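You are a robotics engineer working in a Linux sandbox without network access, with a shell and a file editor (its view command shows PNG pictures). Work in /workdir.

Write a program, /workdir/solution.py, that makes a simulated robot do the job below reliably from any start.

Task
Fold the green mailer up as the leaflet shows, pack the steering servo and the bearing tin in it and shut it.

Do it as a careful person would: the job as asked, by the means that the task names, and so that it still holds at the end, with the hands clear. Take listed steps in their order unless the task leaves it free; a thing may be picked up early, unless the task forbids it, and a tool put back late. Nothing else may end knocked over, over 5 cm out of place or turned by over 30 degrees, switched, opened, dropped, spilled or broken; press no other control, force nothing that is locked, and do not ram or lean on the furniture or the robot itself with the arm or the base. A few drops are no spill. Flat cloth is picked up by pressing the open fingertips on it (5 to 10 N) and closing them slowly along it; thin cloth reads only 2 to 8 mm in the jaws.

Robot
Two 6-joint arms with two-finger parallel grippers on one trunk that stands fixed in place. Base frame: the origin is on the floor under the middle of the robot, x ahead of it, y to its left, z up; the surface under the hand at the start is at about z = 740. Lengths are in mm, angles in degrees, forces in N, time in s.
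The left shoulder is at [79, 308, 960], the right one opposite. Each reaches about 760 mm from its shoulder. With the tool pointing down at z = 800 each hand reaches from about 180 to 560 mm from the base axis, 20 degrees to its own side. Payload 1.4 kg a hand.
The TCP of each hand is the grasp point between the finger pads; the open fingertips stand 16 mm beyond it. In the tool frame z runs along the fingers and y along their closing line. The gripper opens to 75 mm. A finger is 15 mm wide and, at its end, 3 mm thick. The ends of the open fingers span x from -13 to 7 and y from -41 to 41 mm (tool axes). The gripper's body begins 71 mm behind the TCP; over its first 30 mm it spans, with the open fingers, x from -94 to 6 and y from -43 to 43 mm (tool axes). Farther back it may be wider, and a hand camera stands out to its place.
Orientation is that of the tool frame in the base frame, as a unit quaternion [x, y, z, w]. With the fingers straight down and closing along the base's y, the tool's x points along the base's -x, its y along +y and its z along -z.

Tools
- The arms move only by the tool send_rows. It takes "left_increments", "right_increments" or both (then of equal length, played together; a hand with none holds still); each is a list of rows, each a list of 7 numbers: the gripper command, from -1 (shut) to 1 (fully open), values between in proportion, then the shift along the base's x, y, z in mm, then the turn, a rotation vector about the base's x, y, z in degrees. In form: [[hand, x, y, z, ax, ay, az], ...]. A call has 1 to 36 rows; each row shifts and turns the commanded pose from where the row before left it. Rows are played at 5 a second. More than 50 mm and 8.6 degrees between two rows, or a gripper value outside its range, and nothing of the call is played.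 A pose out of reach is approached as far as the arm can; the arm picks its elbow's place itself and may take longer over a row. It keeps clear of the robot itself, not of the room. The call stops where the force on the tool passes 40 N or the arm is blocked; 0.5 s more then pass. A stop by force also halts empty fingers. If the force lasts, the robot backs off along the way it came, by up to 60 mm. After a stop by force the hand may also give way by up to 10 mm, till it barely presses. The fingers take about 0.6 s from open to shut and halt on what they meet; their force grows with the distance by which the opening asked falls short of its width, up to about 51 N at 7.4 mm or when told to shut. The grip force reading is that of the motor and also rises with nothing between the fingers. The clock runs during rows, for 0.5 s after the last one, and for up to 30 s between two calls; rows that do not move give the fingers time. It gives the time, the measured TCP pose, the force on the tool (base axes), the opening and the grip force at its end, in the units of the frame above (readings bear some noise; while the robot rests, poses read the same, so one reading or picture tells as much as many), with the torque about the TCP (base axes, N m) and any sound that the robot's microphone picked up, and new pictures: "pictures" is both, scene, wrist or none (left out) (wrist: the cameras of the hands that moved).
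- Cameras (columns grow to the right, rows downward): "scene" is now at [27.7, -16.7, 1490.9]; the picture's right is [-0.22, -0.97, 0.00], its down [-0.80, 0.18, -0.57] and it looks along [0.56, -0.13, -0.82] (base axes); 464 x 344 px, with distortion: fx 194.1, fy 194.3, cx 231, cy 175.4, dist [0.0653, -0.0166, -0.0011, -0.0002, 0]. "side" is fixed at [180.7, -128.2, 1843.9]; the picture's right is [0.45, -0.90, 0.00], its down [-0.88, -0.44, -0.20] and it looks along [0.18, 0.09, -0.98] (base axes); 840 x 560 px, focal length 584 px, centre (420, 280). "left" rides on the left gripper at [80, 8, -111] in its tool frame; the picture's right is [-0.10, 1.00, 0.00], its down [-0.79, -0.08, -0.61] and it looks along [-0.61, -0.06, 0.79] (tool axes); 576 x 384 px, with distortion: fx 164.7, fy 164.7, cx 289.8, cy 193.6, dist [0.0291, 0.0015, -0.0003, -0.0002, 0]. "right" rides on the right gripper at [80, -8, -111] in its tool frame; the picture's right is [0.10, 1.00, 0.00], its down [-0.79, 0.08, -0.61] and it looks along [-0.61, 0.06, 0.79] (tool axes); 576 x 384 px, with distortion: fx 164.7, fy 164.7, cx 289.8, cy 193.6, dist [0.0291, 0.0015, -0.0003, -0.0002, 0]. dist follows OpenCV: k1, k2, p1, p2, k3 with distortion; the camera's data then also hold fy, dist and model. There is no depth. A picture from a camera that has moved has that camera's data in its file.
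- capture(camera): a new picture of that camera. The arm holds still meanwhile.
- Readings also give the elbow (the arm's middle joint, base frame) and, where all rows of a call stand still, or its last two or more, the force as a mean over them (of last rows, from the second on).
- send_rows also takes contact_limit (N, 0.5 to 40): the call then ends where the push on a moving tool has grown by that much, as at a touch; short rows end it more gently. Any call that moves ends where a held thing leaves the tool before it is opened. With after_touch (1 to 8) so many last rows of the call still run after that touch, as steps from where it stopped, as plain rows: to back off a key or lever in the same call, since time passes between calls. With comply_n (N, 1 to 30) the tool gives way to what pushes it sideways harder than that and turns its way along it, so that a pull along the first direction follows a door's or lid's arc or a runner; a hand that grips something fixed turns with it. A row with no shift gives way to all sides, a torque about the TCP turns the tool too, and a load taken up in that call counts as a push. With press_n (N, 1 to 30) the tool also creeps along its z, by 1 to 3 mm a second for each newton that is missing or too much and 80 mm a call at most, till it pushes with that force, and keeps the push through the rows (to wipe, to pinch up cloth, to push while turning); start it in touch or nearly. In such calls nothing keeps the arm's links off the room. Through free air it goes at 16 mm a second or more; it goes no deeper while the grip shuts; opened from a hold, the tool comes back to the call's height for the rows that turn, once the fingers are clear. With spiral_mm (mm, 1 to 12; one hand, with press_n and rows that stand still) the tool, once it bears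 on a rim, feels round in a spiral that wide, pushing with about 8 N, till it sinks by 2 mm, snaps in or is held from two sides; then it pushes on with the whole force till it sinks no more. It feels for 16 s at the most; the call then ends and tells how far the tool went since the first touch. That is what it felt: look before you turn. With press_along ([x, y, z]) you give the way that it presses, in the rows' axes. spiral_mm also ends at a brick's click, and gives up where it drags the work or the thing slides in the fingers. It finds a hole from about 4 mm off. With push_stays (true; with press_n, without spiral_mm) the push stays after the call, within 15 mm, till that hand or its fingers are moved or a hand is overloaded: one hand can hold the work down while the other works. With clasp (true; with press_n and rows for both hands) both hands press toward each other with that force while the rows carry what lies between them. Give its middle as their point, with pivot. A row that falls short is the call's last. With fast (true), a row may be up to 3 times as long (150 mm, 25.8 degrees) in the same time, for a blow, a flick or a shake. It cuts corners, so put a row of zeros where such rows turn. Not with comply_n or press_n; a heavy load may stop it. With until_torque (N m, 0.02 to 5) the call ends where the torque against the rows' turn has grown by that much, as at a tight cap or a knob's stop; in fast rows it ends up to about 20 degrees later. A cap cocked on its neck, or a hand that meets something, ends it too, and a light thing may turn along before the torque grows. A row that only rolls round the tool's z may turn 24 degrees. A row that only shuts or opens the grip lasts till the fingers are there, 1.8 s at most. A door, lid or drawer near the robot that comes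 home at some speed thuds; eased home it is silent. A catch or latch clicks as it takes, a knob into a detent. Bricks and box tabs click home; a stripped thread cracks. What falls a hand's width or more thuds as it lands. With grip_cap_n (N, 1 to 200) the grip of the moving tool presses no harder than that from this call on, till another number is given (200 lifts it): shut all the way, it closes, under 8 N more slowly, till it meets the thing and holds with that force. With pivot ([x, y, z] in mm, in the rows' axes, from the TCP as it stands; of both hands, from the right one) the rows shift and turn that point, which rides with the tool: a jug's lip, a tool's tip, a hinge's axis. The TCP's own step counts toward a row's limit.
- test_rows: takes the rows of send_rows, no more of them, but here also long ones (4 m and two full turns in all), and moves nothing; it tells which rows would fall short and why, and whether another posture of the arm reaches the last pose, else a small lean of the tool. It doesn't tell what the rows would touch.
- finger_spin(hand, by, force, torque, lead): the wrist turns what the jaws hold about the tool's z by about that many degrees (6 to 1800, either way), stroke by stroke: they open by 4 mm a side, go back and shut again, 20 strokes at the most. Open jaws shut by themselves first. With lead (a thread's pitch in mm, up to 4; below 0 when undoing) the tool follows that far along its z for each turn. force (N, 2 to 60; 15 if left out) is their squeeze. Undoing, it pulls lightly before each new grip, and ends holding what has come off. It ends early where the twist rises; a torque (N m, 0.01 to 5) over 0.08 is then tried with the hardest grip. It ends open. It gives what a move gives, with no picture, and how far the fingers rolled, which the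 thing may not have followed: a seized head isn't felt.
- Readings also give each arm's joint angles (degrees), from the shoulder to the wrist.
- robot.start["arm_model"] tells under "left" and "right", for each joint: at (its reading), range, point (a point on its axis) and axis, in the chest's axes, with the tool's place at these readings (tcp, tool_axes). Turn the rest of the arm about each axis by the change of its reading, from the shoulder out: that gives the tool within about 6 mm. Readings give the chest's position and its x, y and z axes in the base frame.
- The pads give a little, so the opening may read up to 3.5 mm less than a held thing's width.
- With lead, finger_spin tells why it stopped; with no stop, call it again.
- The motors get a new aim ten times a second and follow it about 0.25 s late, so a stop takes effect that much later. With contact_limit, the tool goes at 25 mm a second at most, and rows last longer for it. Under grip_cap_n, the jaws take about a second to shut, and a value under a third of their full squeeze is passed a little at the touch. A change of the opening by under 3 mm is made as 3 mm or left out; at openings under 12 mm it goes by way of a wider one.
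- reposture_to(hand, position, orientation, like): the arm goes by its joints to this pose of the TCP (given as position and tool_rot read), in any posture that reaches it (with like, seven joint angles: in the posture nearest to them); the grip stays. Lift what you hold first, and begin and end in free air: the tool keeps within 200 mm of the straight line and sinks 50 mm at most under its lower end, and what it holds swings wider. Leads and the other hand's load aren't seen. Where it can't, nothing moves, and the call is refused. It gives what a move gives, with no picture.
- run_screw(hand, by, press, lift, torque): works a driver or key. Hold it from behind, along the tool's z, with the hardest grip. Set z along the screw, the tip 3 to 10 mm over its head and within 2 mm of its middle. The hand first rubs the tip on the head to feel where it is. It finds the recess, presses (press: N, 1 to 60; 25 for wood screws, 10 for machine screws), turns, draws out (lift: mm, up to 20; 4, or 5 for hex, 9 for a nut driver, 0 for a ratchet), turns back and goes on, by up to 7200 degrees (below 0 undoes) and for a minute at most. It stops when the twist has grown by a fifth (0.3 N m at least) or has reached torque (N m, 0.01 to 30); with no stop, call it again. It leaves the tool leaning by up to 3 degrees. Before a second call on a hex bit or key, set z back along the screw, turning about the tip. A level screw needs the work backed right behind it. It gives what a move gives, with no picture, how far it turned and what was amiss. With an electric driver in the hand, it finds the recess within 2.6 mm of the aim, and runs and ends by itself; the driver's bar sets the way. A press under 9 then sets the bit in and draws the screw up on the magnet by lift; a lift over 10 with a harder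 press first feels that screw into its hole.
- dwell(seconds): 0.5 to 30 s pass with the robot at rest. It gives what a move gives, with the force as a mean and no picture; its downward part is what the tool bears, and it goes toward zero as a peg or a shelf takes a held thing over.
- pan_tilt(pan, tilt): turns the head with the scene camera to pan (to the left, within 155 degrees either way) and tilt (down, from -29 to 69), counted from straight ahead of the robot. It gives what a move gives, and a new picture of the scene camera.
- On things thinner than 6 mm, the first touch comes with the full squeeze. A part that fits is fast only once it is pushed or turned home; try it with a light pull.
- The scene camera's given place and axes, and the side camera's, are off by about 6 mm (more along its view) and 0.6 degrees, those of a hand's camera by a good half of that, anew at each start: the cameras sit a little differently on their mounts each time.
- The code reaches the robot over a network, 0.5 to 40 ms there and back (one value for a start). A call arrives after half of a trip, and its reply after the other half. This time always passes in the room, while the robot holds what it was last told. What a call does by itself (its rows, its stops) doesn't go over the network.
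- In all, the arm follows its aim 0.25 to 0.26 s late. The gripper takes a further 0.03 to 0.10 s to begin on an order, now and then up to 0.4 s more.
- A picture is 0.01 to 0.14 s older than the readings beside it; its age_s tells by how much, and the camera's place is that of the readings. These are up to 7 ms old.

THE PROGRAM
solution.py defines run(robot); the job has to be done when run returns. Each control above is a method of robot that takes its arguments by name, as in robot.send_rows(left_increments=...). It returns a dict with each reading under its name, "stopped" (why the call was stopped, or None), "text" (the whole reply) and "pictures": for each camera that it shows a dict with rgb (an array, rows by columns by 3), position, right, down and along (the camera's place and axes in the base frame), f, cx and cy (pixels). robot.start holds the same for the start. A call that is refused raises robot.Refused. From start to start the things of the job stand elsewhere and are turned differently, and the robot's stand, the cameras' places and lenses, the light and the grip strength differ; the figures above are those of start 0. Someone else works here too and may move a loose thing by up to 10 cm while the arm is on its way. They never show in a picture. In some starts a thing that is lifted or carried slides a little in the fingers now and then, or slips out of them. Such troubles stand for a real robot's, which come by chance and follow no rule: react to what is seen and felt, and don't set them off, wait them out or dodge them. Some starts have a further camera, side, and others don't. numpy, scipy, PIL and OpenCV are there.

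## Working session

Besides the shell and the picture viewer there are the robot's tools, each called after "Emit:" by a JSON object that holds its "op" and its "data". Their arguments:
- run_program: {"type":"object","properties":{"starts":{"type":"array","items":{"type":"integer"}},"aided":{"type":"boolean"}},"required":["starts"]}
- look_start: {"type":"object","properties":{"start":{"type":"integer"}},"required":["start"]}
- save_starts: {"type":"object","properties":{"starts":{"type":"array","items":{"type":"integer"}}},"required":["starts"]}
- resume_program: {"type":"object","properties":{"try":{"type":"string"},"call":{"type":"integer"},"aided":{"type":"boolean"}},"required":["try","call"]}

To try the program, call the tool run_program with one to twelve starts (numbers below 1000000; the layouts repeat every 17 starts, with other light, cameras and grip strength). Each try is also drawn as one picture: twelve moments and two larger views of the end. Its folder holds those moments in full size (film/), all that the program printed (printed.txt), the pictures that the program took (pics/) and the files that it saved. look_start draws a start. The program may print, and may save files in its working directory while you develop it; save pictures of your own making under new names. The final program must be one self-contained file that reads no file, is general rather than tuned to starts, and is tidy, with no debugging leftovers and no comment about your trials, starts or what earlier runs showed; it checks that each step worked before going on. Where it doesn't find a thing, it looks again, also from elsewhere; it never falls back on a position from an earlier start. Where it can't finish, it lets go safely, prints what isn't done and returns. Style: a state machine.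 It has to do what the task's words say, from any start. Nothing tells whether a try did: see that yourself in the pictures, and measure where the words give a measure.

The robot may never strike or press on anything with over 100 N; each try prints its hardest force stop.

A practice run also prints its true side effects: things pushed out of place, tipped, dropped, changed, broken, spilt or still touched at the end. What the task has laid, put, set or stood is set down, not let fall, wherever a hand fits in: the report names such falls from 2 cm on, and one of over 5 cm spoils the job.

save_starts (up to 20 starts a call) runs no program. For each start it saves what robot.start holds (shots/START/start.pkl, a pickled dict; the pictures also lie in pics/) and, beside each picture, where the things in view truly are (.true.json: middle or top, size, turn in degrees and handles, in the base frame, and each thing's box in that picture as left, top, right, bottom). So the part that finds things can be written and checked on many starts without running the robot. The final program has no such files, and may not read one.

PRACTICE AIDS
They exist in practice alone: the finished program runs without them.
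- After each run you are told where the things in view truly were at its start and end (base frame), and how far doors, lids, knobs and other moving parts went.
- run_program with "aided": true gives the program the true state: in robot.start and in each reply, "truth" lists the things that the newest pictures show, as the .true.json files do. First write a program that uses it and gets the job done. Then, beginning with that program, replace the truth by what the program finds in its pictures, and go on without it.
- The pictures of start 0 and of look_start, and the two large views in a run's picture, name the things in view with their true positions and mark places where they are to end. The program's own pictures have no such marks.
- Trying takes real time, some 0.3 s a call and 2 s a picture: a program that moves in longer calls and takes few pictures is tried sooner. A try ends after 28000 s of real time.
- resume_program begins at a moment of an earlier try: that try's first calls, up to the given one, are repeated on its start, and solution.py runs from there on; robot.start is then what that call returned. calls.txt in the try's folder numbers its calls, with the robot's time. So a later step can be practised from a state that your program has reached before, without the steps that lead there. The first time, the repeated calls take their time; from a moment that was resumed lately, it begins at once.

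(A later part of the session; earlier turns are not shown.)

```bash
cd /workdir && cat src/a_base.py src/b_card.py src/c_arm.py
```

```text
import re
from collections import Counter
from typing import NamedTuple

import cv2
import numpy as np
from numpy.linalg import norm
from scipy.optimize import least_squares
from scipy.spatial import cKDTree
from scipy.spatial.transform import Rotation

HANDS = ("left", "right")
EX, EY, EZ = np.eye(3)
TABLE = 740.0
FIELD = ((0, 900), (-750, 750))  # the part of the room that is searched, in x and y


def vec(*values):
    return np.array(values, float)


def unit(v):
    return np.asarray(v, float) / norm(v)


def skew(v):
    return np.array([[0, -v[2], v[1]], [v[2], 0, -v[0]], [-v[1], v[0], 0]])


def turn(axis, degrees):
    k, a = skew(unit(axis)), np.radians(degrees)
    return np.eye(3) + np.sin(a) * k + (1 - np.cos(a)) * k @ k


def from_rotvec(degrees):
    return Rotation.from_rotvec(np.radians(degrees)).as_matrix()


def to_rotvec(matrix):
    return np.degrees(Rotation.from_matrix(matrix).as_rotvec())


def wrap(degrees):
    return (degrees + 180) % 360 - 180


def frame(z, x):
    """Tool axes with the fingers along z and the camera's side toward x."""
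    z = unit(z)
    x = unit(np.asarray(x, float) - z * np.dot(x, z))
    return np.column_stack([x, np.cross(z, x), z])


def posture(side, inward, ahead, bearing):
    """Tool axes for the left (side 1) or right (side -1) hand.

    The fingers lean inward and ahead from straight down; the camera bears from the robot's side outward."""
    z = unit([np.tan(np.radians(ahead)), -side * np.tan(np.radians(inward)), -1])
    x = turn(EZ, -side * bearing) @ -EX
    return frame(z, x - (x @ z) / (1 - z[2]) * (z - EZ))


# ------------------------------------------------------------------ the mailer
# Its own frame: x along the base to the right, y toward the lid, z up from the table.

CARD = 3.0


def mirrored(half):
    return half + [(-x, y) for x, y in reversed(half)]


def build_panels():
    """name: (parent, point on the crease, crease axis, outline in the flat blank)"""
    corner = [(52.5 + 22 * np.cos(a), 248.5 + 22 * np.sin(a)) for a in np.radians([0, 22, 45, 68, 90])]
    notch = [(10.5, -113), (9.1, -107.8), (5.2, -103.9)]
    panels = {
        "base": (None, (0, 0), EX, mirrored([(90.7, -54), (90.7, 54)])),
        "front": ("base", (0, -54), -EX, mirrored([(0.1, -102.5)] + notch[::-1] + [(87.4, -113), (87.4, -54)])),
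        "back": ("base", (0, 54), EX, mirrored([(87.4, 54), (87.4, 113)])),
        "lid": ("back", (0, 113), EX, mirrored([(79.2, 113), (79.2, 217.5)])),
        "tuck": ("lid", (0, 217.5), EX, mirrored([(74.5, 217.5)] + corner)),
    }
    ear = [(87.4, 57), (133, 57), (137, 61), (137, 96), (112, 110), (87.4, 111)]
    wing = [(79.2, 116), (90, 118), (102, 125.5), (115, 139), (129, 160), (129, 193), (79.2, 210.5)]
    for s, side in ((1, "R"), (-1, "L")):
        parts = {
            "outer": ("base", 90.7, [(90.7, -54.5), (149.9, -54.5), (149.9, 54.5), (90.7, 54.5)]),
            "top": ("outer" + side, 149.9, [(149.9, -51), (156.6, -51), (156.6, 51), (149.9, 51)]),
            "inner": ("top" + side, 156.6, [(156.6, -51), (214, -48), (214, 48), (156.6, 51)]),
            "front_ear": ("front", 87.4, [(x, -y) for x, y in reversed(ear)]),
            "back_ear": ("back", 87.4, ear),
            "wing": ("lid", 79.2, wing),
        }
        for name, (parent, x, outline) in parts.items():
            panels[name + side] = (parent, (s * x, 0), -s * EY, [(s * a, b) for a, b in outline[::s]])
    return panels


PANELS = build_panels()
NAMES = list(PANELS)
CREASES = NAMES[1:]
LOCKED = dict(outer=89.6, top=81, inner=99, front_ear=89.5, back_ear=89.5)  # a finished side
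CREASE_LENGTHS = dict(front=175, back=175, lid=158, front_ear=54, back_ear=54)


def lineage(name):
    return [] if name == "base" else lineage(PANELS[name][0]) + [name]


def sample_outline(outline, pitch):
    """Points along an outline and the direction of the edge at each."""
    points, tangents = [], []
    for a, b in zip(outline, outline[1:] + outline[:1]):
        a, b = vec(*a, 0), vec(*b, 0)
        n = max(1, round(norm(b - a) / pitch))
        points += [a + (b - a) * (i + 0.5) / n for i in range(n)]
        tangents += [unit(b - a)] * n
    return np.array(points), np.array(tangents)


def fine_outline(outline):
    points = []
    for a, b in zip(outline, outline[1:] + outline[:1]):
        n = int(np.hypot(b[0] - a[0], b[1] - a[1]) // 25) + 1
        points += list(np.linspace(vec(*a, 0), vec(*b, 0), n, endpoint=False))
    return np.array(points)


EDGES = {name: sample_outline(panel[3], 4.0) for name, panel in PANELS.items()}
OUTLINES = {name: fine_outline(panel[3]) for name, panel in PANELS.items()}


class Mailer:
    """Where the mailer lies and how far each crease is folded."""

    def __init__(self, origin, yaw, angles=None):
        self.origin, self.yaw = np.array(origin, float), float(yaw)
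        self.angles = dict(angles or dict.fromkeys(CREASES, 0.0))

    def copy(self, **angles):
        return Mailer(self.origin, self.yaw, {**self.angles, **angles})

    def moved(self, x, y, yaw):
        return Mailer(self.origin + vec(x, y, 0), self.yaw + yaw, self.angles)

    def is_raised(self, panel):
        return abs(self.angles[panel]) > 3 or sum(self.angles[name] for name in lineage(panel)) > 20

    @property
    def axes(self):
        return turn(EZ, self.yaw)

    def to_world(self, point):
        return np.asarray(point, float) @ self.axes.T + self.origin

    def to_own(self, point):
        return (np.asarray(point, float) - self.origin) @ self.axes

    def placements(self):
        """For each panel the rotation and shift that take the flat blank to the world."""
        placed = {"base": (self.axes, self.origin)}
        for name in CREASES:
            parent, point, axis, _ = PANELS[name]
            rot, shift = placed[parent]
            fold, pivot = turn(axis, self.angles[name]), vec(*point, CARD / 2)
            placed[name] = (rot @ fold, shift + rot @ (pivot - fold @ pivot))
        return placed

    def point(self, panel, x, y, z=0):
        """Where a point of the flat blank is now."""
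        rot, shift = self.placements()[panel]
        return rot @ vec(x, y, z) + shift

    def normal(self, panel):
        """The way that a panel's inner face looks."""
        return self.placements()[panel][0][:, 2]

    def crease(self, name):
        """A point on the crease and the axis that it folds about."""
        parent, point, axis, _ = PANELS[name]
        rot, shift = self.placements()[parent]
        return rot @ vec(*point, CARD / 2) + shift, rot @ axis

    def cloud(self):
        """Points all over the card."""
        rims = [EDGES[name][0][::2] @ rot.T + shift for name, (rot, shift) in self.placements().items()]
        return np.vstack([rim.mean(0) + share * (rim - rim.mean(0)) for rim in rims for share in (1, 0.75, 0.5, 0.2)])

    def outlines(self):
        return [(OUTLINES[name] + CARD / 2 * EZ) @ rot.T + shift for name, (rot, shift) in self.placements().items()]


# ------------------------------------------------------------------ the arms

JOINTS = [0, 1, 3, 4, 5, 6]
SOFTNESS = np.degrees(1 / vec(80, 80, 80, 15, 15, 10))  # degrees that a motor gives for each N m
FLEX = vec(0.04, 0.04, 0.04, 0.6, 0.5, 0.6)  # and the joint beyond the motor
DEADBAND = vec(0.37, 1.05, 0.86, 0.95, 0.92, 0.72)  # degrees that a joint trails by friction
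BACKLASH = vec(0.2, 0.08, 0.04, 0.07, 0.07, 0.09)
TIP = vec(-1, 0, 16)  # midway between the fingertips, in the tool frame
CAMERA = vec(87, 0, -136)  # the middle of the hand camera's housing, from TIP
STAND = 170  # how far ahead the robot's own stand reaches
# Balls, from TIP, that cover a finger and the hand's body: x, y, z and radius.
FINGER = np.array([(0, 2, -4, 7), (-6, 3, -16, 13), (-14, 5, -31, 15), (-36, 7, -46, 15), (-5, 7, -50, 14), (-66, 10, -62, 15)])
PALM = np.array([(x, y, -85, 24) for x in (-75, -43, -11) for y in (-27, 27)] + [(-43, 0, -130, 35), (35, 0, -142, 18), (*CAMERA, 33)])

# How an arm truly stands: joint offsets, sag of joints 2, 4 and 5, shift and tilt of the
# shoulder, shift and turn of the hand's camera. What is expected, and how far it may be off.
ERRORS_EXPECTED = vec(*[0] * 6, 0.07, 0.35, -0.45, 0, 0, 0, 0, -0.2, *[0] * 6)
ERRORS_SPREAD = vec(1, 1, 1, 4, 3, 4, 0.03, 0.2, 0.2, 20, 4, 4, 0.15, 0.2, 3, 3, 3, 0.3, 0.3, 0.3)


def turns(axis, degrees):
    k, a = skew(axis), np.radians(degrees)[:, None, None]
    return np.eye(3) + np.sin(a) * k + (1 - np.cos(a)) * (k @ k)


class Arm:
    """Kinematics of one arm. Joint angles come as rows; poses are those of TIP."""

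    def __init__(self, hand, start):
        model, chest = start["arm_model"][hand], vec(*start["chest position"])
        self.hand = hand
        self.at = vec(*model["at"])[JOINTS]
        self.limits = np.array(model["range"])[JOINTS]
        self.points = np.array(model["point"])[JOINTS] + chest
        self.axes = [unit(a) for a in np.array(model["axis"])[JOINTS]]
        self.tool = Rotation.from_matrix(np.transpose(model["tool_axes"])).as_matrix()
        self.tip = model["tcp"] + chest + self.tool @ TIP
        tip, axes = self.read_pose(start)
        camera = View(start["pictures"][hand])
        self.mount = axes.T @ (camera.position - tip), axes.T @ camera.axes
        self.errors = ERRORS_EXPECTED.copy()

    def read_pose(self, reply):
        axes = Rotation.from_quat(reply[self.hand + "_tool_rot"]).as_matrix()
        return reply[self.hand + "_position"] + axes @ TIP, axes

    def chain(self, q):
        """Tip, tool axes, and each joint's place and axis for an arm without errors."""
        rot, shift = np.tile(np.eye(3), (len(q), 1, 1)), np.zeros((len(q), 3))
        places, axes = [], []
        for point, axis, angle in zip(self.points, self.axes, (q - self.at).T):
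            places.append(rot @ point + shift)
            axes.append(rot @ axis)
            rot = rot @ turns(axis, angle)
            shift = places[-1] - rot @ point
        return rot @ self.tip + shift, rot @ self.tool, np.stack(places, 1), np.stack(axes, 1)

    def unchain(self, tips, tools):
        """Joint angles for poses of an arm without errors, and the room left to the joints' ends."""
        q = np.tile(vec(0, 35, 85, 55, 90, 0), (len(tips), 1))
        out = tips - 150 * tools[:, :, 2] - self.points[0]
        q[:, 0] = np.degrees(np.arctan2(out[:, 1], out[:, 0])) * self.axes[0][2]
        for _ in range(60):
            tip, tool, places, axes = self.chain(q)
            miss = np.hstack([tips - tip, 200 * np.radians(to_rotvec(tools @ tool.transpose(0, 2, 1)))])
            if abs(miss).max() < 0.01:
                break
            jac = np.concatenate([np.cross(axes, tip[:, None] - places), 200 * axes], 2)
            normal = jac @ jac.transpose(0, 2, 1) + 25 * np.eye(6)
            step = np.degrees(np.linalg.solve(normal, jac @ miss[..., None]))[..., 0]
            q += step / np.maximum(1, abs(step).max(1, keepdims=True) / 20)
        q[:, 5] = wrap(q[:, 5])
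        room = np.minimum(q - self.limits[:, 0], self.limits[:, 1] - q).min(1)
        return q, np.where(abs(miss).max(1) < 0.5, room, -99)

    def sag(self, q):
        tip, tool, places, axes = self.chain(q)
        middles = np.concatenate([(places[:, 1:5] + places[:, 2:]) / 2, (tip + tool @ vec(-40, 0, -106))[:, None]], 1)
        weights = vec(1.5, 1, 0.45, 0.4, 0.7)[:, None] * -9.81e-3 * EZ
        bent = np.zeros_like(q)
        for j, give in zip((1, 3, 4), self.errors[6:9]):
            moment = np.cross(middles[:, j - 1:] - places[:, j, None], weights[j - 1:]).sum(1)
            bent[:, j] = give * (moment * axes[:, j]).sum(1)
        return bent

    def shoulder(self):
        tilt = from_rotvec([*self.errors[12:14], 0])
        return tilt, self.errors[9:12] + self.points[0] - tilt @ self.points[0]

    def pose(self, q):
        """Where the hand truly is at these motor angles."""
        tip, tool, _, _ = self.chain(q + self.errors[:6] + self.sag(q))
        tilt, shift = self.shoulder()
        return tip @ tilt.T + shift, tilt @ tool

    def camera(self, q):
        tip, tool = self.pose(q)
        return tip + tool @ (self.mount[0] + self.errors[14:17]), tool @ from_rotvec(self.errors[17:]) @ self.mount[1]

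    def solve(self, tips, tools):
        """Motor angles that truly put the hand at these poses, and the room left to the joints' ends."""
        tilt, shift = self.shoulder()
        q, room = self.unchain((np.array(tips) - shift) @ tilt, tilt.T @ np.array(tools))
        q = q - self.errors[:6] - self.sag(q)
        return q, np.where(room > -99, np.minimum(q - self.limits[:, 0], self.limits[:, 1] - q).min(1), room)

    def balls(self, q, openings):
        """Middles and radii of balls that cover the hand and the forearm, in all of these postures."""
        (tips, tools), places = self.pose(q), self.chain(q)[2]
        fingers = [(FINGER[:, :3] + openings[:, None, None] / 2 * EY) * vec(1, s, 1) for s in (1, -1)]
        own = np.concatenate([*fingers, np.tile(PALM[:, :3], (len(q), 1, 1))], 1)
        forearm = np.linspace(places[:, 3], places[:, 2], 6, axis=1)
        middles = np.concatenate([tips[:, None] + own @ tools.transpose(0, 2, 1), places[:, 4:], forearm], 1)
        return middles.reshape(-1, 3), np.tile(np.r_[FINGER[:, 3], FINGER[:, 3], PALM[:, 3], 36, 32, [44] * 6], len(q))

    def torques(self, q, loads):
        """What each joint has to exert, in N m, for the tip to exert these forces and moments."""
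        tip, _, places, axes = self.chain(q)
        return (np.concatenate([np.cross(axes, tip[:, None] - places), axes], 2) @ loads[..., None])[..., 0] / 1000
```

```bash
cd /workdir && cat src/e_rig.py
```

```text
# ------------------------------------------------------------------ moving

class Trouble(Exception):
    """A step went wrong; the hands have to get clear and the scene be looked at anew."""


def load(force, lever=(0, 0, 0)):
    """Force and moment about TIP of a force that the hand exerts at lever from TIP."""
    return np.concatenate([force, np.cross(lever, force)])


class Way(NamedTuple):
    """A waypoint of TIP. What is left out stays as it was; push is the force, or load, that the hand is to exert."""
    tip: object = None
    tool: object = None
    opening: object = None
    push: object = None
    rows: object = None


class Hand(Arm):
    """An arm with what it was last told. Commands lead the aim by the joints' friction and by the push."""

    def __init__(self, hand, start):
        super().__init__(hand, start)
        self.side, self.mark = (1, "L") if hand == "left" else (-1, "R")
        self.usual_lead = np.zeros(6)
        self.opening = start[hand + "_gripper_width"]
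        self.restart(start)

    def restart(self, reply):
        self.sent = *self.read_pose(reply), self.opening
        self.heading, self.lead, self.push = np.zeros(6), np.zeros(6), np.zeros(6)
        self.read(reply)
        self.aim = self.motors.copy()

    def read(self, reply):
        tip, tool = self.read_pose(reply)
        self.motors = self.unchain(tip[None], tool[None])[0][0]
        self.width, self.force = reply[self.hand + "_gripper_width"], vec(*reply[self.hand + "_wrist_force"])

    @property
    def angles(self):
        return self.motors - BACKLASH * self.heading - FLEX * self.torques(self.motors[None], self.push[None])[0]

    def now(self):
        return [part[0] for part in self.pose(self.angles[None])]

    def aimed(self):
        return [part[0] for part in self.pose(self.aim[None])]

    def reaches(self, ways, room=2):
        return self.solve([w.tip for w in ways], [w.tool for w in ways])[1].min() > room

    def eased(self, tip, tool, opening=None):
        """A waypoint in free air, moved off the robot's stand and turned as far as the arm needs to reach it."""
        camera = tip + tool @ CAMERA
        tip = tip + max(0, STAND + 55 - camera[0]) * (camera[2] < 970) * EX
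        reach = (tip - self.points[0]) * vec(1, 1, 0)
        to_easiest = to_rotvec(frame(unit(reach) * norm(reach / 620) ** 2 - EZ, -reach) @ tool.T)
        tools = [turn(np.cross(reach, EZ), angle) @ tool for angle in range(0, 25, 4)]
        tools += [from_rotvec(share * to_easiest) @ tool for share in np.linspace(0.1, 1, 10)]
        room = self.solve([tip] * len(tools), tools)[1]
        return Way(tip, tools[np.minimum(room, 7).argmax()], opening)

    def trace(self, ways, pace, swing):
        """Joint angles, opening and push for each row of a way through these waypoints."""
        (tip, tool), opening, push, steps = self.aimed(), self.opening, self.push, []
        for way in ways:
            shift = np.zeros(3) if way.tip is None else way.tip - tip
            twist = np.zeros(3) if way.tool is None else to_rotvec(way.tool @ tool.T)
            widen = 0 if way.opening is None else way.opening - opening
            press = np.zeros(6) if way.push is None else np.pad(way.push, (0, 6 - len(way.push))) - push
            rows = way.rows or int(max(norm(shift) / pace, norm(twist) / swing, abs(widen) / 25, norm(press[:3]) / 5)) + 1
            for share in np.arange(1, rows + 1) / rows:
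                steps.append((tip + share * shift, from_rotvec(share * twist) @ tool, opening + share * widen, push + share * press))
            tip, tool, opening, push = steps[-1]
        tips, tools, openings, pushes = map(np.array, zip(*steps))
        q, room = self.solve(tips, tools)
        if room.min() < 0:
            raise Trouble(f"the {self.hand} hand can't reach {tips[room.argmin()].round()}")
        return q, openings, pushes

    def command(self, q, openings, pushes):
        """The poses to command for the joints to go along q."""
        leads = []
        for target in q:
            travel = target - self.aim
            self.heading = np.clip(self.heading + travel / 0.2, -1, 1)
            self.lead = self.usual_lead + (self.lead - self.usual_lead) * np.exp(-abs(travel) / 3)
            self.aim = target
            leads.append(self.lead + (DEADBAND + BACKLASH) * self.heading)
        commanded = np.clip(q + leads + (SOFTNESS + FLEX) * self.torques(q, pushes), self.limits[:, 0] + 0.7, self.limits[:, 1] - 0.7)
        self.opening, self.push = openings[-1], pushes[-1]
        return list(zip(*self.chain(commanded)[:2], openings))

    def rows(self, poses):
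        """Rows for send_rows that lead through these commanded poses."""
        rows = []
        for tip, tool, opening in poses:
            shift = tip - self.sent[0] - (tool - self.sent[1]) @ TIP
            rows.append([np.clip(opening / 37.5 - 1, -1, 1), *shift, *to_rotvec(tool @ self.sent[1].T)])
            self.sent = tip, tool, opening
        return rows

    def mend(self):
        """Changes the leads so that each joint makes up what it lacks of its aim."""
        lack = self.aim - self.angles
        lacking = abs(lack) > 0.07
        onward = lacking & (np.sign(lack) * self.heading > 0.9)
        self.usual_lead += 0.15 * lack * (abs(self.heading) > 0.9)
        self.lead += lack * np.where(onward, 1, 0.4 * lacking)
        self.heading = np.where(lacking, np.sign(lack), self.heading)


class Rig:
    """Both hands, the cameras and the microphone."""

    def __init__(self, robot):
        self.robot = robot
        self.hands = [Hand(name, robot.start) for name in HANDS]
        self.scene_camera, self.heard = None, ""

    def take(self, reply):
        self.heard += str(reply.get("heard", ""))
        for hand in self.hands:
            hand.read(reply)
        short = [value for key, value in reply.items() if "out of reach" in key]
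        if reply["stopped"] or short:
            for hand in self.hands:
                hand.restart(reply)
            raise Trouble(reply["stopped"] or short[0])

    def move(self, paths, pace=30, swing=7, **options):
        """Takes each hand of paths through its waypoints, at so many millimetres and degrees a row."""
        traces = {hand: hand.trace(ways, pace, swing) for hand, ways in paths.items()}
        count = max(len(q) for q, _, _ in traces.values())
        self.play({hand: hand.command(*[np.concatenate([part, part[[-1] * (count - len(part))]]) for part in trace])
                   for hand, trace in traces.items()}, **options)

    def play(self, plans, **options):
        """Sends commanded poses. Card that gives way in the jaws stops a call as a lost load does; it then goes on."""
        rows = np.array([hand.rows(poses) for hand, poses in plans.items()])
        splits = np.maximum(norm(rows[..., 1:4], axis=2) / 49, norm(rows[..., 4:], axis=2) / 8.4).max(0).astype(int) + 1
        rows[..., 1:] /= splits[:, None]
        rows, sources = np.repeat(rows, splits, 1), np.repeat(np.arange(len(splits)), splits)
        for first in range(0, len(sources), 36):
            parts = {hand.hand + "_increments": part[first:first + 36].tolist() for hand, part in zip(plans, rows)}
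            reply = self.robot.send_rows(**parts, **options)
            if "left the tool" in (reply["stopped"] or ""):
                row = re.search(r"row (\d+)", reply["stopped"])
                played = sources[min(first + int(row[1]) - 1, len(sources) - 1)] if row else -1
                return self.resume(reply, {hand: poses[played:] for hand, poses in plans.items()}, options)
            self.take(reply)

    def resume(self, reply, plans, options):
        resting = {hand: [hand.sent] * 2 for hand in self.hands if hand not in plans}
        self.take({**reply, "stopped": None})
        for hand in self.hands:
            hand.sent = *hand.read_pose(reply), hand.opening
        if resting:
            self.play(resting)
        self.play(plans, **options)

    def settle(self, hands, within=1.5):
        """Brings hands that are in free air right onto their aims."""
        self.move({hand: [Way(rows=1)] for hand in hands})
        for _ in range(4):
            misses = {hand: norm(hand.now()[0] - hand.aimed()[0]) for hand in hands}
            off = [hand for hand in hands if misses[hand] > within]
            if max(misses.values()) > 15:
                raise Trouble("something is in the way")
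            if not off:
                return
            for hand in off:
                hand.mend()
            self.move({hand: [Way(rows=2)] for hand in off})

    def wait(self, seconds):
        self.take(self.robot.dwell(seconds=seconds))

    def look(self, hand):
        view = View(self.robot.capture(camera=hand.hand)["pictures"][hand.hand])
        view.position, view.axes = [part[0] for part in hand.camera(hand.angles[None])]
        return view

    def survey(self):
        view = View(self.robot.capture(camera="scene")["pictures"]["scene"])
        if self.scene_camera:
            view.position, view.axes, decoys = self.scene_camera
            view.ignore(decoys)
        return view

    def aim_head(self, pan, tilt):
        self.scene_camera = None
        self.take(self.robot.pan_tilt(pan=pan, tilt=tilt))


def calibrate(hands, sightings, mailer):
    """Fits the arms' errors and the blank's place to sightings: hand, joint angles, view and covariance.

    Each sighting's camera was fitted to the blank as it lies in mailer. Gives the blank and the typical miss."""
    size = len(ERRORS_EXPECTED)
    slack = np.diag(vec(0.5, 0.5, 0.5, 0.1, 0.1, 0.1) ** 2)
    groups = []
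    for hand in hands:
        own = [s for s in sightings if s[0] is hand]
        if own:
            groups.append((hand, np.array([s[1] for s in own]), mailer.to_own([s[2].position for s in own]),
                           mailer.axes.T @ np.array([s[2].axes for s in own]),
                           np.array([np.linalg.inv(np.linalg.cholesky(s[3] + slack)) for s in own])))

    def moved(x):
        return Mailer(mailer.origin + x[-4:-1] * vec(10, 10, 1), mailer.yaw + 1.5 * x[-1])

    def misses(x):
        blank, parts = moved(x), []
        for i, (hand, q, positions, axes, whiten) in enumerate(groups):
            hand.errors = ERRORS_EXPECTED + ERRORS_SPREAD * x[i * size:(i + 1) * size]
            position, rot = hand.camera(q)
            miss = np.hstack([blank.to_world(positions) - position, to_rotvec(blank.axes @ axes @ rot.transpose(0, 2, 1))])
            parts.append((whiten @ miss[..., None]).ravel())
        return np.concatenate(parts + [x])

    x = least_squares(misses, np.zeros(len(groups) * size + 4), method="lm", xtol=1e-4).x
    return moved(x), np.sqrt(np.mean(misses(x)[:-len(x)] ** 2))
```

```bash
cd /workdir && cat src/f_bench.py src/g_flat.py
```

```text
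# ------------------------------------------------------------------ what all steps share

RELAXED = np.zeros(3)
FULL_GRIP = 200
DETOURS = [vec(x, 0, z) for x, z in ((0, 0), (0, 35), (-35, 0), (-35, 35), (0, 70), (-70, 0), (-70, 50), (0, 110), (35, 35))]


def stand_off(tool, normal):
    """How far the shut fingertips reach from TIP along a normal."""
    return 6 * abs(tool[:, 0] @ normal) + 3 * abs(tool[:, 1] @ normal)


def toward(axis, way):
    """The axis or its opposite, whichever points along the way."""
    return axis if axis @ way > 0 else -axis


class Bench:
    """The rig, what is known of the table and the things on it, and the moves that all steps are made of."""

    def __init__(self, robot):
        self.rig = Rig(robot)
        self.left, self.right = self.hands = self.rig.hands
        self.mailer, self.table, self.things = None, None, things_to_pack()
        self.locked = set()  # the hands whose side walls have clicked home
        self.last_seen, self.upset = dict.fromkeys(CREASES, 0), False
        self.held = None  # a hand, the thing in it and where it was taken

    def other(self, hand):
        return self.right if hand is self.left else self.left

    def lid_side(self):
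        """The hand that the lid points to while the mailer lies sideways."""
        return self.left if self.mailer.axes[1, 1] > 0 else self.right

    def outward(self, hand):
        """The way from the box to a hand's side, while the lid is at the back."""
        return -hand.side * self.mailer.axes[:, 0]

    def lean(self, hand, inward, ahead, bearing):
        """A posture that is square to the mailer."""
        return turn(EZ, (self.mailer.yaw + 45) % 90 - 45) @ posture(hand.side, inward, ahead, bearing)

    def go(self, hand, *ways, **options):
        self.rig.move({hand: ways}, **options)

    def clearance(self, hand, ways):
        """How near the hand comes, along these waypoints, to the card, the robot and what stands at the back."""
        try:
            middles, radii = hand.balls(*hand.trace(ways, 20, 7)[:2])
        except Trouble:
            return -np.inf
        other, (x, y, z) = self.other(hand), middles.T
        their_middles, their_radii = other.balls(other.aim[None], vec(other.opening))
        gaps = [(norm(middles[:, None] - their_middles, axis=2) - their_radii).min(1) - 15, z - TABLE + 15,
                np.hypot(np.maximum(x - STAND, 0), np.maximum(abs(z - 882) - 13, 0))]
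        if self.mailer:
            gaps.append(cKDTree(self.mailer.cloud()).query(middles)[0])
            gaps.append(np.maximum(self.table.far + 0.2 * (z - TABLE) - x, abs(y) - 260))
        return (np.min(gaps, 0) - radii).min()

    def route(self, hand, before, first, last, after):
        """Waypoints from first to last, straight or by the least detour that keeps clear, between other waypoints."""
        best = (-np.inf, [*before, first, last, *after])
        for rank, detour in enumerate(DETOURS):
            middle = [hand.eased(way.tip + detour, way.tool, way.opening) for way in (first, last)] if rank else []
            ways = [*before, first, *middle, last, *after]
            score = min(self.clearance(hand, ways), 25) - rank
            if score > best[0]:
                best = score, ways
            if best[0] >= 24 - rank:
                break
        return best[1]

    def withdraw(self, goals):
        """Draws each hand back along its fingers, then out to its side, then to its goal."""
        paths = {}
        for hand, goal in goals.items():
            tip, tool = hand.aimed()
            clear = tip - tool[:, 2] * np.clip((TABLE + 80 - tip[2]) / max(-tool[2, 2], 0.1), 0, 130)
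            aside = vec(min(clear[0], 400), goal.tip[1], max(clear[2], goal.tip[2] - 30))
            paths[hand] = self.route(hand, [Way(push=RELAXED)], hand.eased(clear, tool), hand.eased(aside, tool), [goal, Way(rows=2)])
        self.rig.move(paths, pace=40, grip_cap_n=FULL_GRIP)

    def park(self, *hands):
        """Takes hands out of the scene camera's view of the table."""
        self.withdraw({hand: Way(vec(240, 440 * hand.side, TABLE + 210), posture(hand.side, 0, 0, 0)) for hand in hands})

    def stand_by(self, *hands):
        """Takes hands to where their cameras see all of the mailer, and no wall edge-on for both."""
        m, goals = self.mailer, {}
        for hand in hands:
            out = 230 + 70 * max(0, hand.side * m.axes[1, 1]) + max(0, hand.side * m.origin[1])
            ahead, lean = (80, (35, 12, 42)) if hand is self.right and m.axes[0, 1] > 0.7 else (-20, (25, 15, 0))
            spot = vec(np.clip(m.origin[0], 355, 420) + ahead, hand.side * out, TABLE + 130)
            goals[hand] = Way(spot, posture(hand.side, *lean))
        self.withdraw(goals)

    def observe(self, *hands):
        """Finds the mailer's place and creases anew. Gives the scene camera's view."""
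        self.stand_by(*hands)
        views = [self.rig.survey()] + [self.rig.look(hand) for hand in hands]
        fixed = [name + hand.mark for hand in self.locked for name in LOCKED] + ["front", "back"] * bool(self.locked)
        changed = {name: angle for name, angle in self.last_seen.items() if abs(angle - self.mailer.angles[name]) > 3}
        doubtful = [name for name in CREASES if name not in fixed and (self.upset or name in changed)]
        guesses = [self.mailer] + [self.mailer.copy(**{name: changed[name] for name in doubtful if name in changed})] * bool(changed)
        found = recognise(guesses, views, doubtful, fixed)
        if share_seen(found, views) < 0.93:
            raise Trouble("the mailer doesn't look as expected")
        self.mailer, self.last_seen, self.upset = found, dict(found.angles), False
        return views[0]

    def confirm(self, hand):
        """Checks with a hand's camera that the mailer still lies where it was seen."""
        views = [self.rig.look(hand)]
        found = search_place(self.mailer, views)
        better = agreement(found, views) > 1.07 * agreement(self.mailer, views) + 500
        if better and norm(found.origin - self.mailer.origin) + 2 * abs(found.yaw - self.mailer.yaw) > 10:
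            raise Trouble("the mailer has moved")

    def approach(self, hand, tip, tool, opening):
        """Turns the hand where it stands, then brings it in."""
        first, last = hand.eased(hand.aimed()[0], tool, opening), hand.eased(tip, tool)
        self.go(hand, *self.route(hand, [], first, last, [Way(rows=2)]), pace=40)

    def descend(self, hand, tip, tool, run_up):
        """Comes down from above and along the fingers to a place just short of a touch."""
        self.go(hand, Way(tip - run_up * tool[:, 2], tool), Way(tip, rows=4), Way(rows=1))
        self.rig.settle([hand])

    def press(self, hand, spot, tool, force, check=True):
        """Holds the card down at a spot with shut fingers."""
        self.approach(hand, spot + 85 * EZ, tool, 0)
        if check:
            self.confirm(hand)
        self.go(hand, Way(spot + 8 * EZ, tool, rows=5), Way(rows=1))
        self.rig.settle([hand], 2.5)
        self.go(hand, Way(spot, rows=2), Way(push=-force * EZ), Way(rows=1))

    def lift_off(self, hand, height):
        """Ends a press and draws the hand back along its fingers."""
        tip, tool = hand.aimed()
        back = [tip + 5 * EZ + tool[:, 2] * rise / tool[2, 2] for rise in (3, height - 5)]
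        self.go(hand, Way(push=RELAXED, rows=4), Way(back[0], rows=2), hand.eased(back[1], tool))

    def grip_front(self, hand, x, depth, tool, opening=40, upright=False, cap=FULL_GRIP, check=True):
        """Takes the front wall by its faces, and sets it upright if asked. Gives the place of the grip."""
        m = self.mailer
        spot = m.point("front", x, depth - 113, CARD / 2)
        above = spot - (depth + 14) * tool[:, 2]
        self.approach(hand, vec(*(above - 25 * tool[:, 2])[:2], TABLE + 100), tool, opening)
        if check:
            self.confirm(hand)
        self.descend(hand, above, tool, 25)
        if upright:
            m.angles["front"] = 88
        held = m.point("front", x, depth - 113, CARD / 2)
        self.go(hand, Way(spot, rows=4), Way(held, opening=0, rows=3), Way(rows=3), grip_cap_n=cap)
        if not 1 < hand.width < 9:
            raise Trouble("the front wall isn't in the jaws")
        return held

    def release_front(self, hand):
        tip, tool = hand.aimed()
        self.go(hand, Way(push=RELAXED, rows=2), Way(opening=18, rows=3), Way(tip - 40 * tool[:, 2]), grip_cap_n=FULL_GRIP)

    def behind(self, crease, angle, panel, x, y, tool, effort=1, gap=0):
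        """A waypoint with the shut fingers on a panel's outer face, pushing a crease to that angle."""
        m = self.mailer.copy(**{crease: angle})
        spot, normal, (pivot, axis) = m.point(panel, x, y), m.normal(panel), m.crease(crease)
        tip = spot - normal * (stand_off(tool, normal) + gap)
        tip[2] = max(tip[2], TABLE + 1 + stand_off(tool, EZ))
        moment = CREASE_LENGTHS[crease.rstrip("RL")] * 1.3 * np.radians(0.45 * angle + 4)
        return Way(tip, tool, push=effort * normal * moment / (np.cross(spot - pivot, normal) @ axis), rows=1)

    def tipping(self, crease, tip, tool, follow):
        """Waypoints, by angle and force, that tip the box about a crease whose panel is held down."""
        pivot, axis = self.mailer.crease(crease)

        def way(angle, force):
            lever = turn(-axis, angle) @ (tip - pivot)
            return Way(pivot + lever, turn(-axis, follow * angle) @ tool, push=force * unit(np.cross(-axis, lever)), rows=1)
        return way


# ------------------------------------------------------------------ steps: getting ready

# Where a hand looks at the blank from: ahead of, outward of and above its middle, and its posture.
LOOKOUTS = [(-40, 60, 150, 0, 0, 30), (-20, -30, 80, 17, 6, 70), (-60, 120, 80, 39, 6, 90),
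            (0, 130, 90, 42, 0, 0), (-70, 100, 100, -17, 6, -20), (-70, 0, 80, 6, 39, 30),
            (10, 40, 120, -11, 17, 110), (20, 120, 150, 27, 31, 120), (-30, 70, 70, 11, 11, 50)]


class Layout(Bench):
    """Learning how the arms truly stand, and putting the mailer where it is worked on."""

    def learn(self):
        """Fits the arms' errors and the scene camera to views of the flat blank."""
        self.park(*self.hands)
        self.rig.aim_head(0, 62)
        scene = self.rig.survey()
        blank, match = find_blank(scene)
        if match < 0.6:
            raise Trouble("the flat mailer isn't in sight")
        blank, sightings = track(blank, [scene]), []
        for hand in self.hands:
            hand.errors = ERRORS_EXPECTED.copy()
        for hand in self.hands:
            self.sight_blank(hand, blank, sightings)
        scene = self.rig.survey()
        later = track(search_place(blank, [scene]), [scene])
        if norm(later.origin - blank.origin) + 2 * abs(later.yaw - blank.yaw) > 4:
            raise Trouble("the mailer has moved")
        mailer, miss = calibrate(self.hands, sightings, blank)
        if miss > 3 or place_camera(mailer, scene, (10, 6, 4, 3, 3), 9, 0.7) is None:
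            raise Trouble("the views of the mailer don't agree")
        self.rig.scene_camera = scene.position, scene.axes, decoys_in(scene, mailer)
        for thing in self.things:
            thing.spot(scene, vec(450, 0), 600, 4)
        self.mailer, self.table = mailer, Table(scene, mailer, self.things)

    def sight_blank(self, hand, blank, sightings):
        estimate, count = calibrate(self.hands, sightings, blank)[0] if sightings else blank, 0
        for ahead, out, up, *lean in LOOKOUTS:
            spot = vec(np.clip(blank.origin[0], 330, 450) + ahead, blank.origin[1] + hand.side * out, TABLE + up)
            way = Way(spot, posture(hand.side, *lean), 75)
            if not hand.reaches([way], 10):
                continue
            self.go(hand, way, Way(rows=2), pace=45)
            view = self.rig.look(hand)
            view.position = blank.to_world(estimate.to_own(view.position))
            view.axes = blank.axes @ estimate.axes.T @ view.axes
            covariance = place_camera(blank, view, (28, 20, 14, 10, 6, 4, 3, 3), 15, 4)
            if covariance is not None:
                sightings.append((hand, hand.angles, view, covariance))
                count += 1
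                if count == 2:
                    estimate, _ = calibrate(self.hands, sightings, blank)
        self.park(hand)
        if count < 5:
            raise Trouble(f"the {hand.hand} camera had too few good views of the mailer")

    def work_place(self, yaw, ahead, depth):
        """The mailer before the robot at that yaw: on the table, and depth short of what stands behind it."""
        x = min(max(ahead, self.table.near + 65), self.table.far - depth)
        return Mailer([x, 0, self.mailer.origin[2]], yaw, self.mailer.angles)

    def sideways(self):
        """Where the blank is to lie for its first creases, as far as there is room to turn it there."""
        m = self.mailer
        by = wrap((0 if m.axes[1, 1] > 0 else 180) - m.yaw)
        swept = max(np.vstack(m.moved(0, 0, share * by).outlines())[:, 0].max() for share in np.linspace(0, 1, 10))
        return self.work_place(m.yaw + by, 355, swept - m.origin[0] + 20)

    def slide(self):
        """Drags the flat blank under a fingertip."""
        m = self.mailer
        hand, way = self.left if m.origin[1] > 0 else self.right, self.sideways().origin - m.origin
        stroke = 1.4 * way + 10 * unit(way)  # the fingertip slips as it drags
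        spot = m.origin + vec(np.clip(330 - m.origin[0] - min(stroke[0], 0), -30, 40), 0, CARD)
        self.press(hand, spot, posture(hand.side, 20, 15, 70), 9)
        self.go(hand, Way(push=9 * (0.55 * unit(way) - EZ), rows=2), Way(spot + stroke), Way(rows=1), pace=10)
        self.mailer = m.moved(*way[:2], 0)
        self.lift_off(hand, 60)

    def spin(self):
        """Pins the flat blank in its middle and draws it round by the edge of a side flap or of a wing.

        The fingertip always trails toward its own shoulder, since it jams on the table when it leads."""
        m, goal = self.mailer, self.sideways()
        by = goal.yaw - m.yaw
        hand = self.left if by > 0 else self.right
        pin, edge, outward, bearing = self.other(hand), vec(-170 * hand.side, 50, 0), EY, 0
        if abs(by) > 69:
            by, bearing = by - 61 * hand.side, 45
        elif hand is self.lid_side():
            edge, outward = vec(129 * hand.side, 176, 0), hand.side * EX

        def way(angle, gap=0):
            turned = m.moved(0, 0, angle)
            spot, normal = turned.to_world(edge), turned.axes @ outward
            reach = (spot - hand.points[0]) * vec(1, 1, 0)
            slope = np.interp(norm(reach), [330, 480, 640], [0.1, 0.27, 0.78])
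            tool = frame(slope * unit(reach) - EZ, turn(EZ, -hand.side * bearing) @ -reach)
            tip = spot + normal * (stand_off(tool, normal) + gap) + stand_off(tool, EZ) * EZ
            return Way(tip, tool, push=-5 * EZ - 4 * normal * (gap == 0), rows=1)

        self.press(pin, m.origin + CARD * EZ, posture(pin.side, 35, 15, 90), 5)
        first = way(0, 12)
        self.approach(hand, first.tip + 70 * EZ, first.tool, 0)
        self.descend(hand, first.tip + 6 * EZ, first.tool, 20)
        self.go(hand, Way(first.tip, push=-EZ, rows=6), Way(rows=2), Way(push=first.push, rows=4), way(0)._replace(rows=4))
        self.go(hand, *map(way, np.linspace(0, by, int(abs(by) / 3) + 3)), Way(rows=2))
        self.mailer = m.moved(0, 0, by)
        self.go(hand, Way(way(by, 10).tip + 10 * EZ, push=RELAXED, rows=3))
        self.stand_by(hand)
        self.lift_off(pin, 60)

    def shift(self, goal):
        """Moves the mailer by its upright front wall."""
        m = self.mailer
        by, way = wrap(goal.yaw - m.yaw), goal.origin - m.origin
        hand = self.lid_side() if abs(m.axes[1, 1]) > 0.4 else self.left if m.origin[1] > -20 else self.right
        tool = self.over_front(hand, 12)
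        grip = m.to_own(self.grip_front(hand, 22 * hand.side, 18, tool, opening=30, cap=25))
        poses = [m.moved(*share * way[:2], share * by) for share in np.linspace(0, 1, int(max(abs(by) / 4, norm(way) / 12)) + 3)]
        self.go(hand, *[Way(pose.to_world(grip), pose.axes @ m.axes.T @ tool, rows=1) for pose in poses], Way(rows=2))
        self.rig.settle([hand], 3)
        self.mailer = poses[-1]
        self.release_front(hand)

    def over_front(self, hand, slope):
        """Tool axes that straddle the front wall, the fingers sloping away from the shoulder."""
        along = toward(self.mailer.axes[:, 0], self.mailer.origin - hand.points[0])
        return frame(along * np.tan(np.radians(slope)) - EZ, -along)
```

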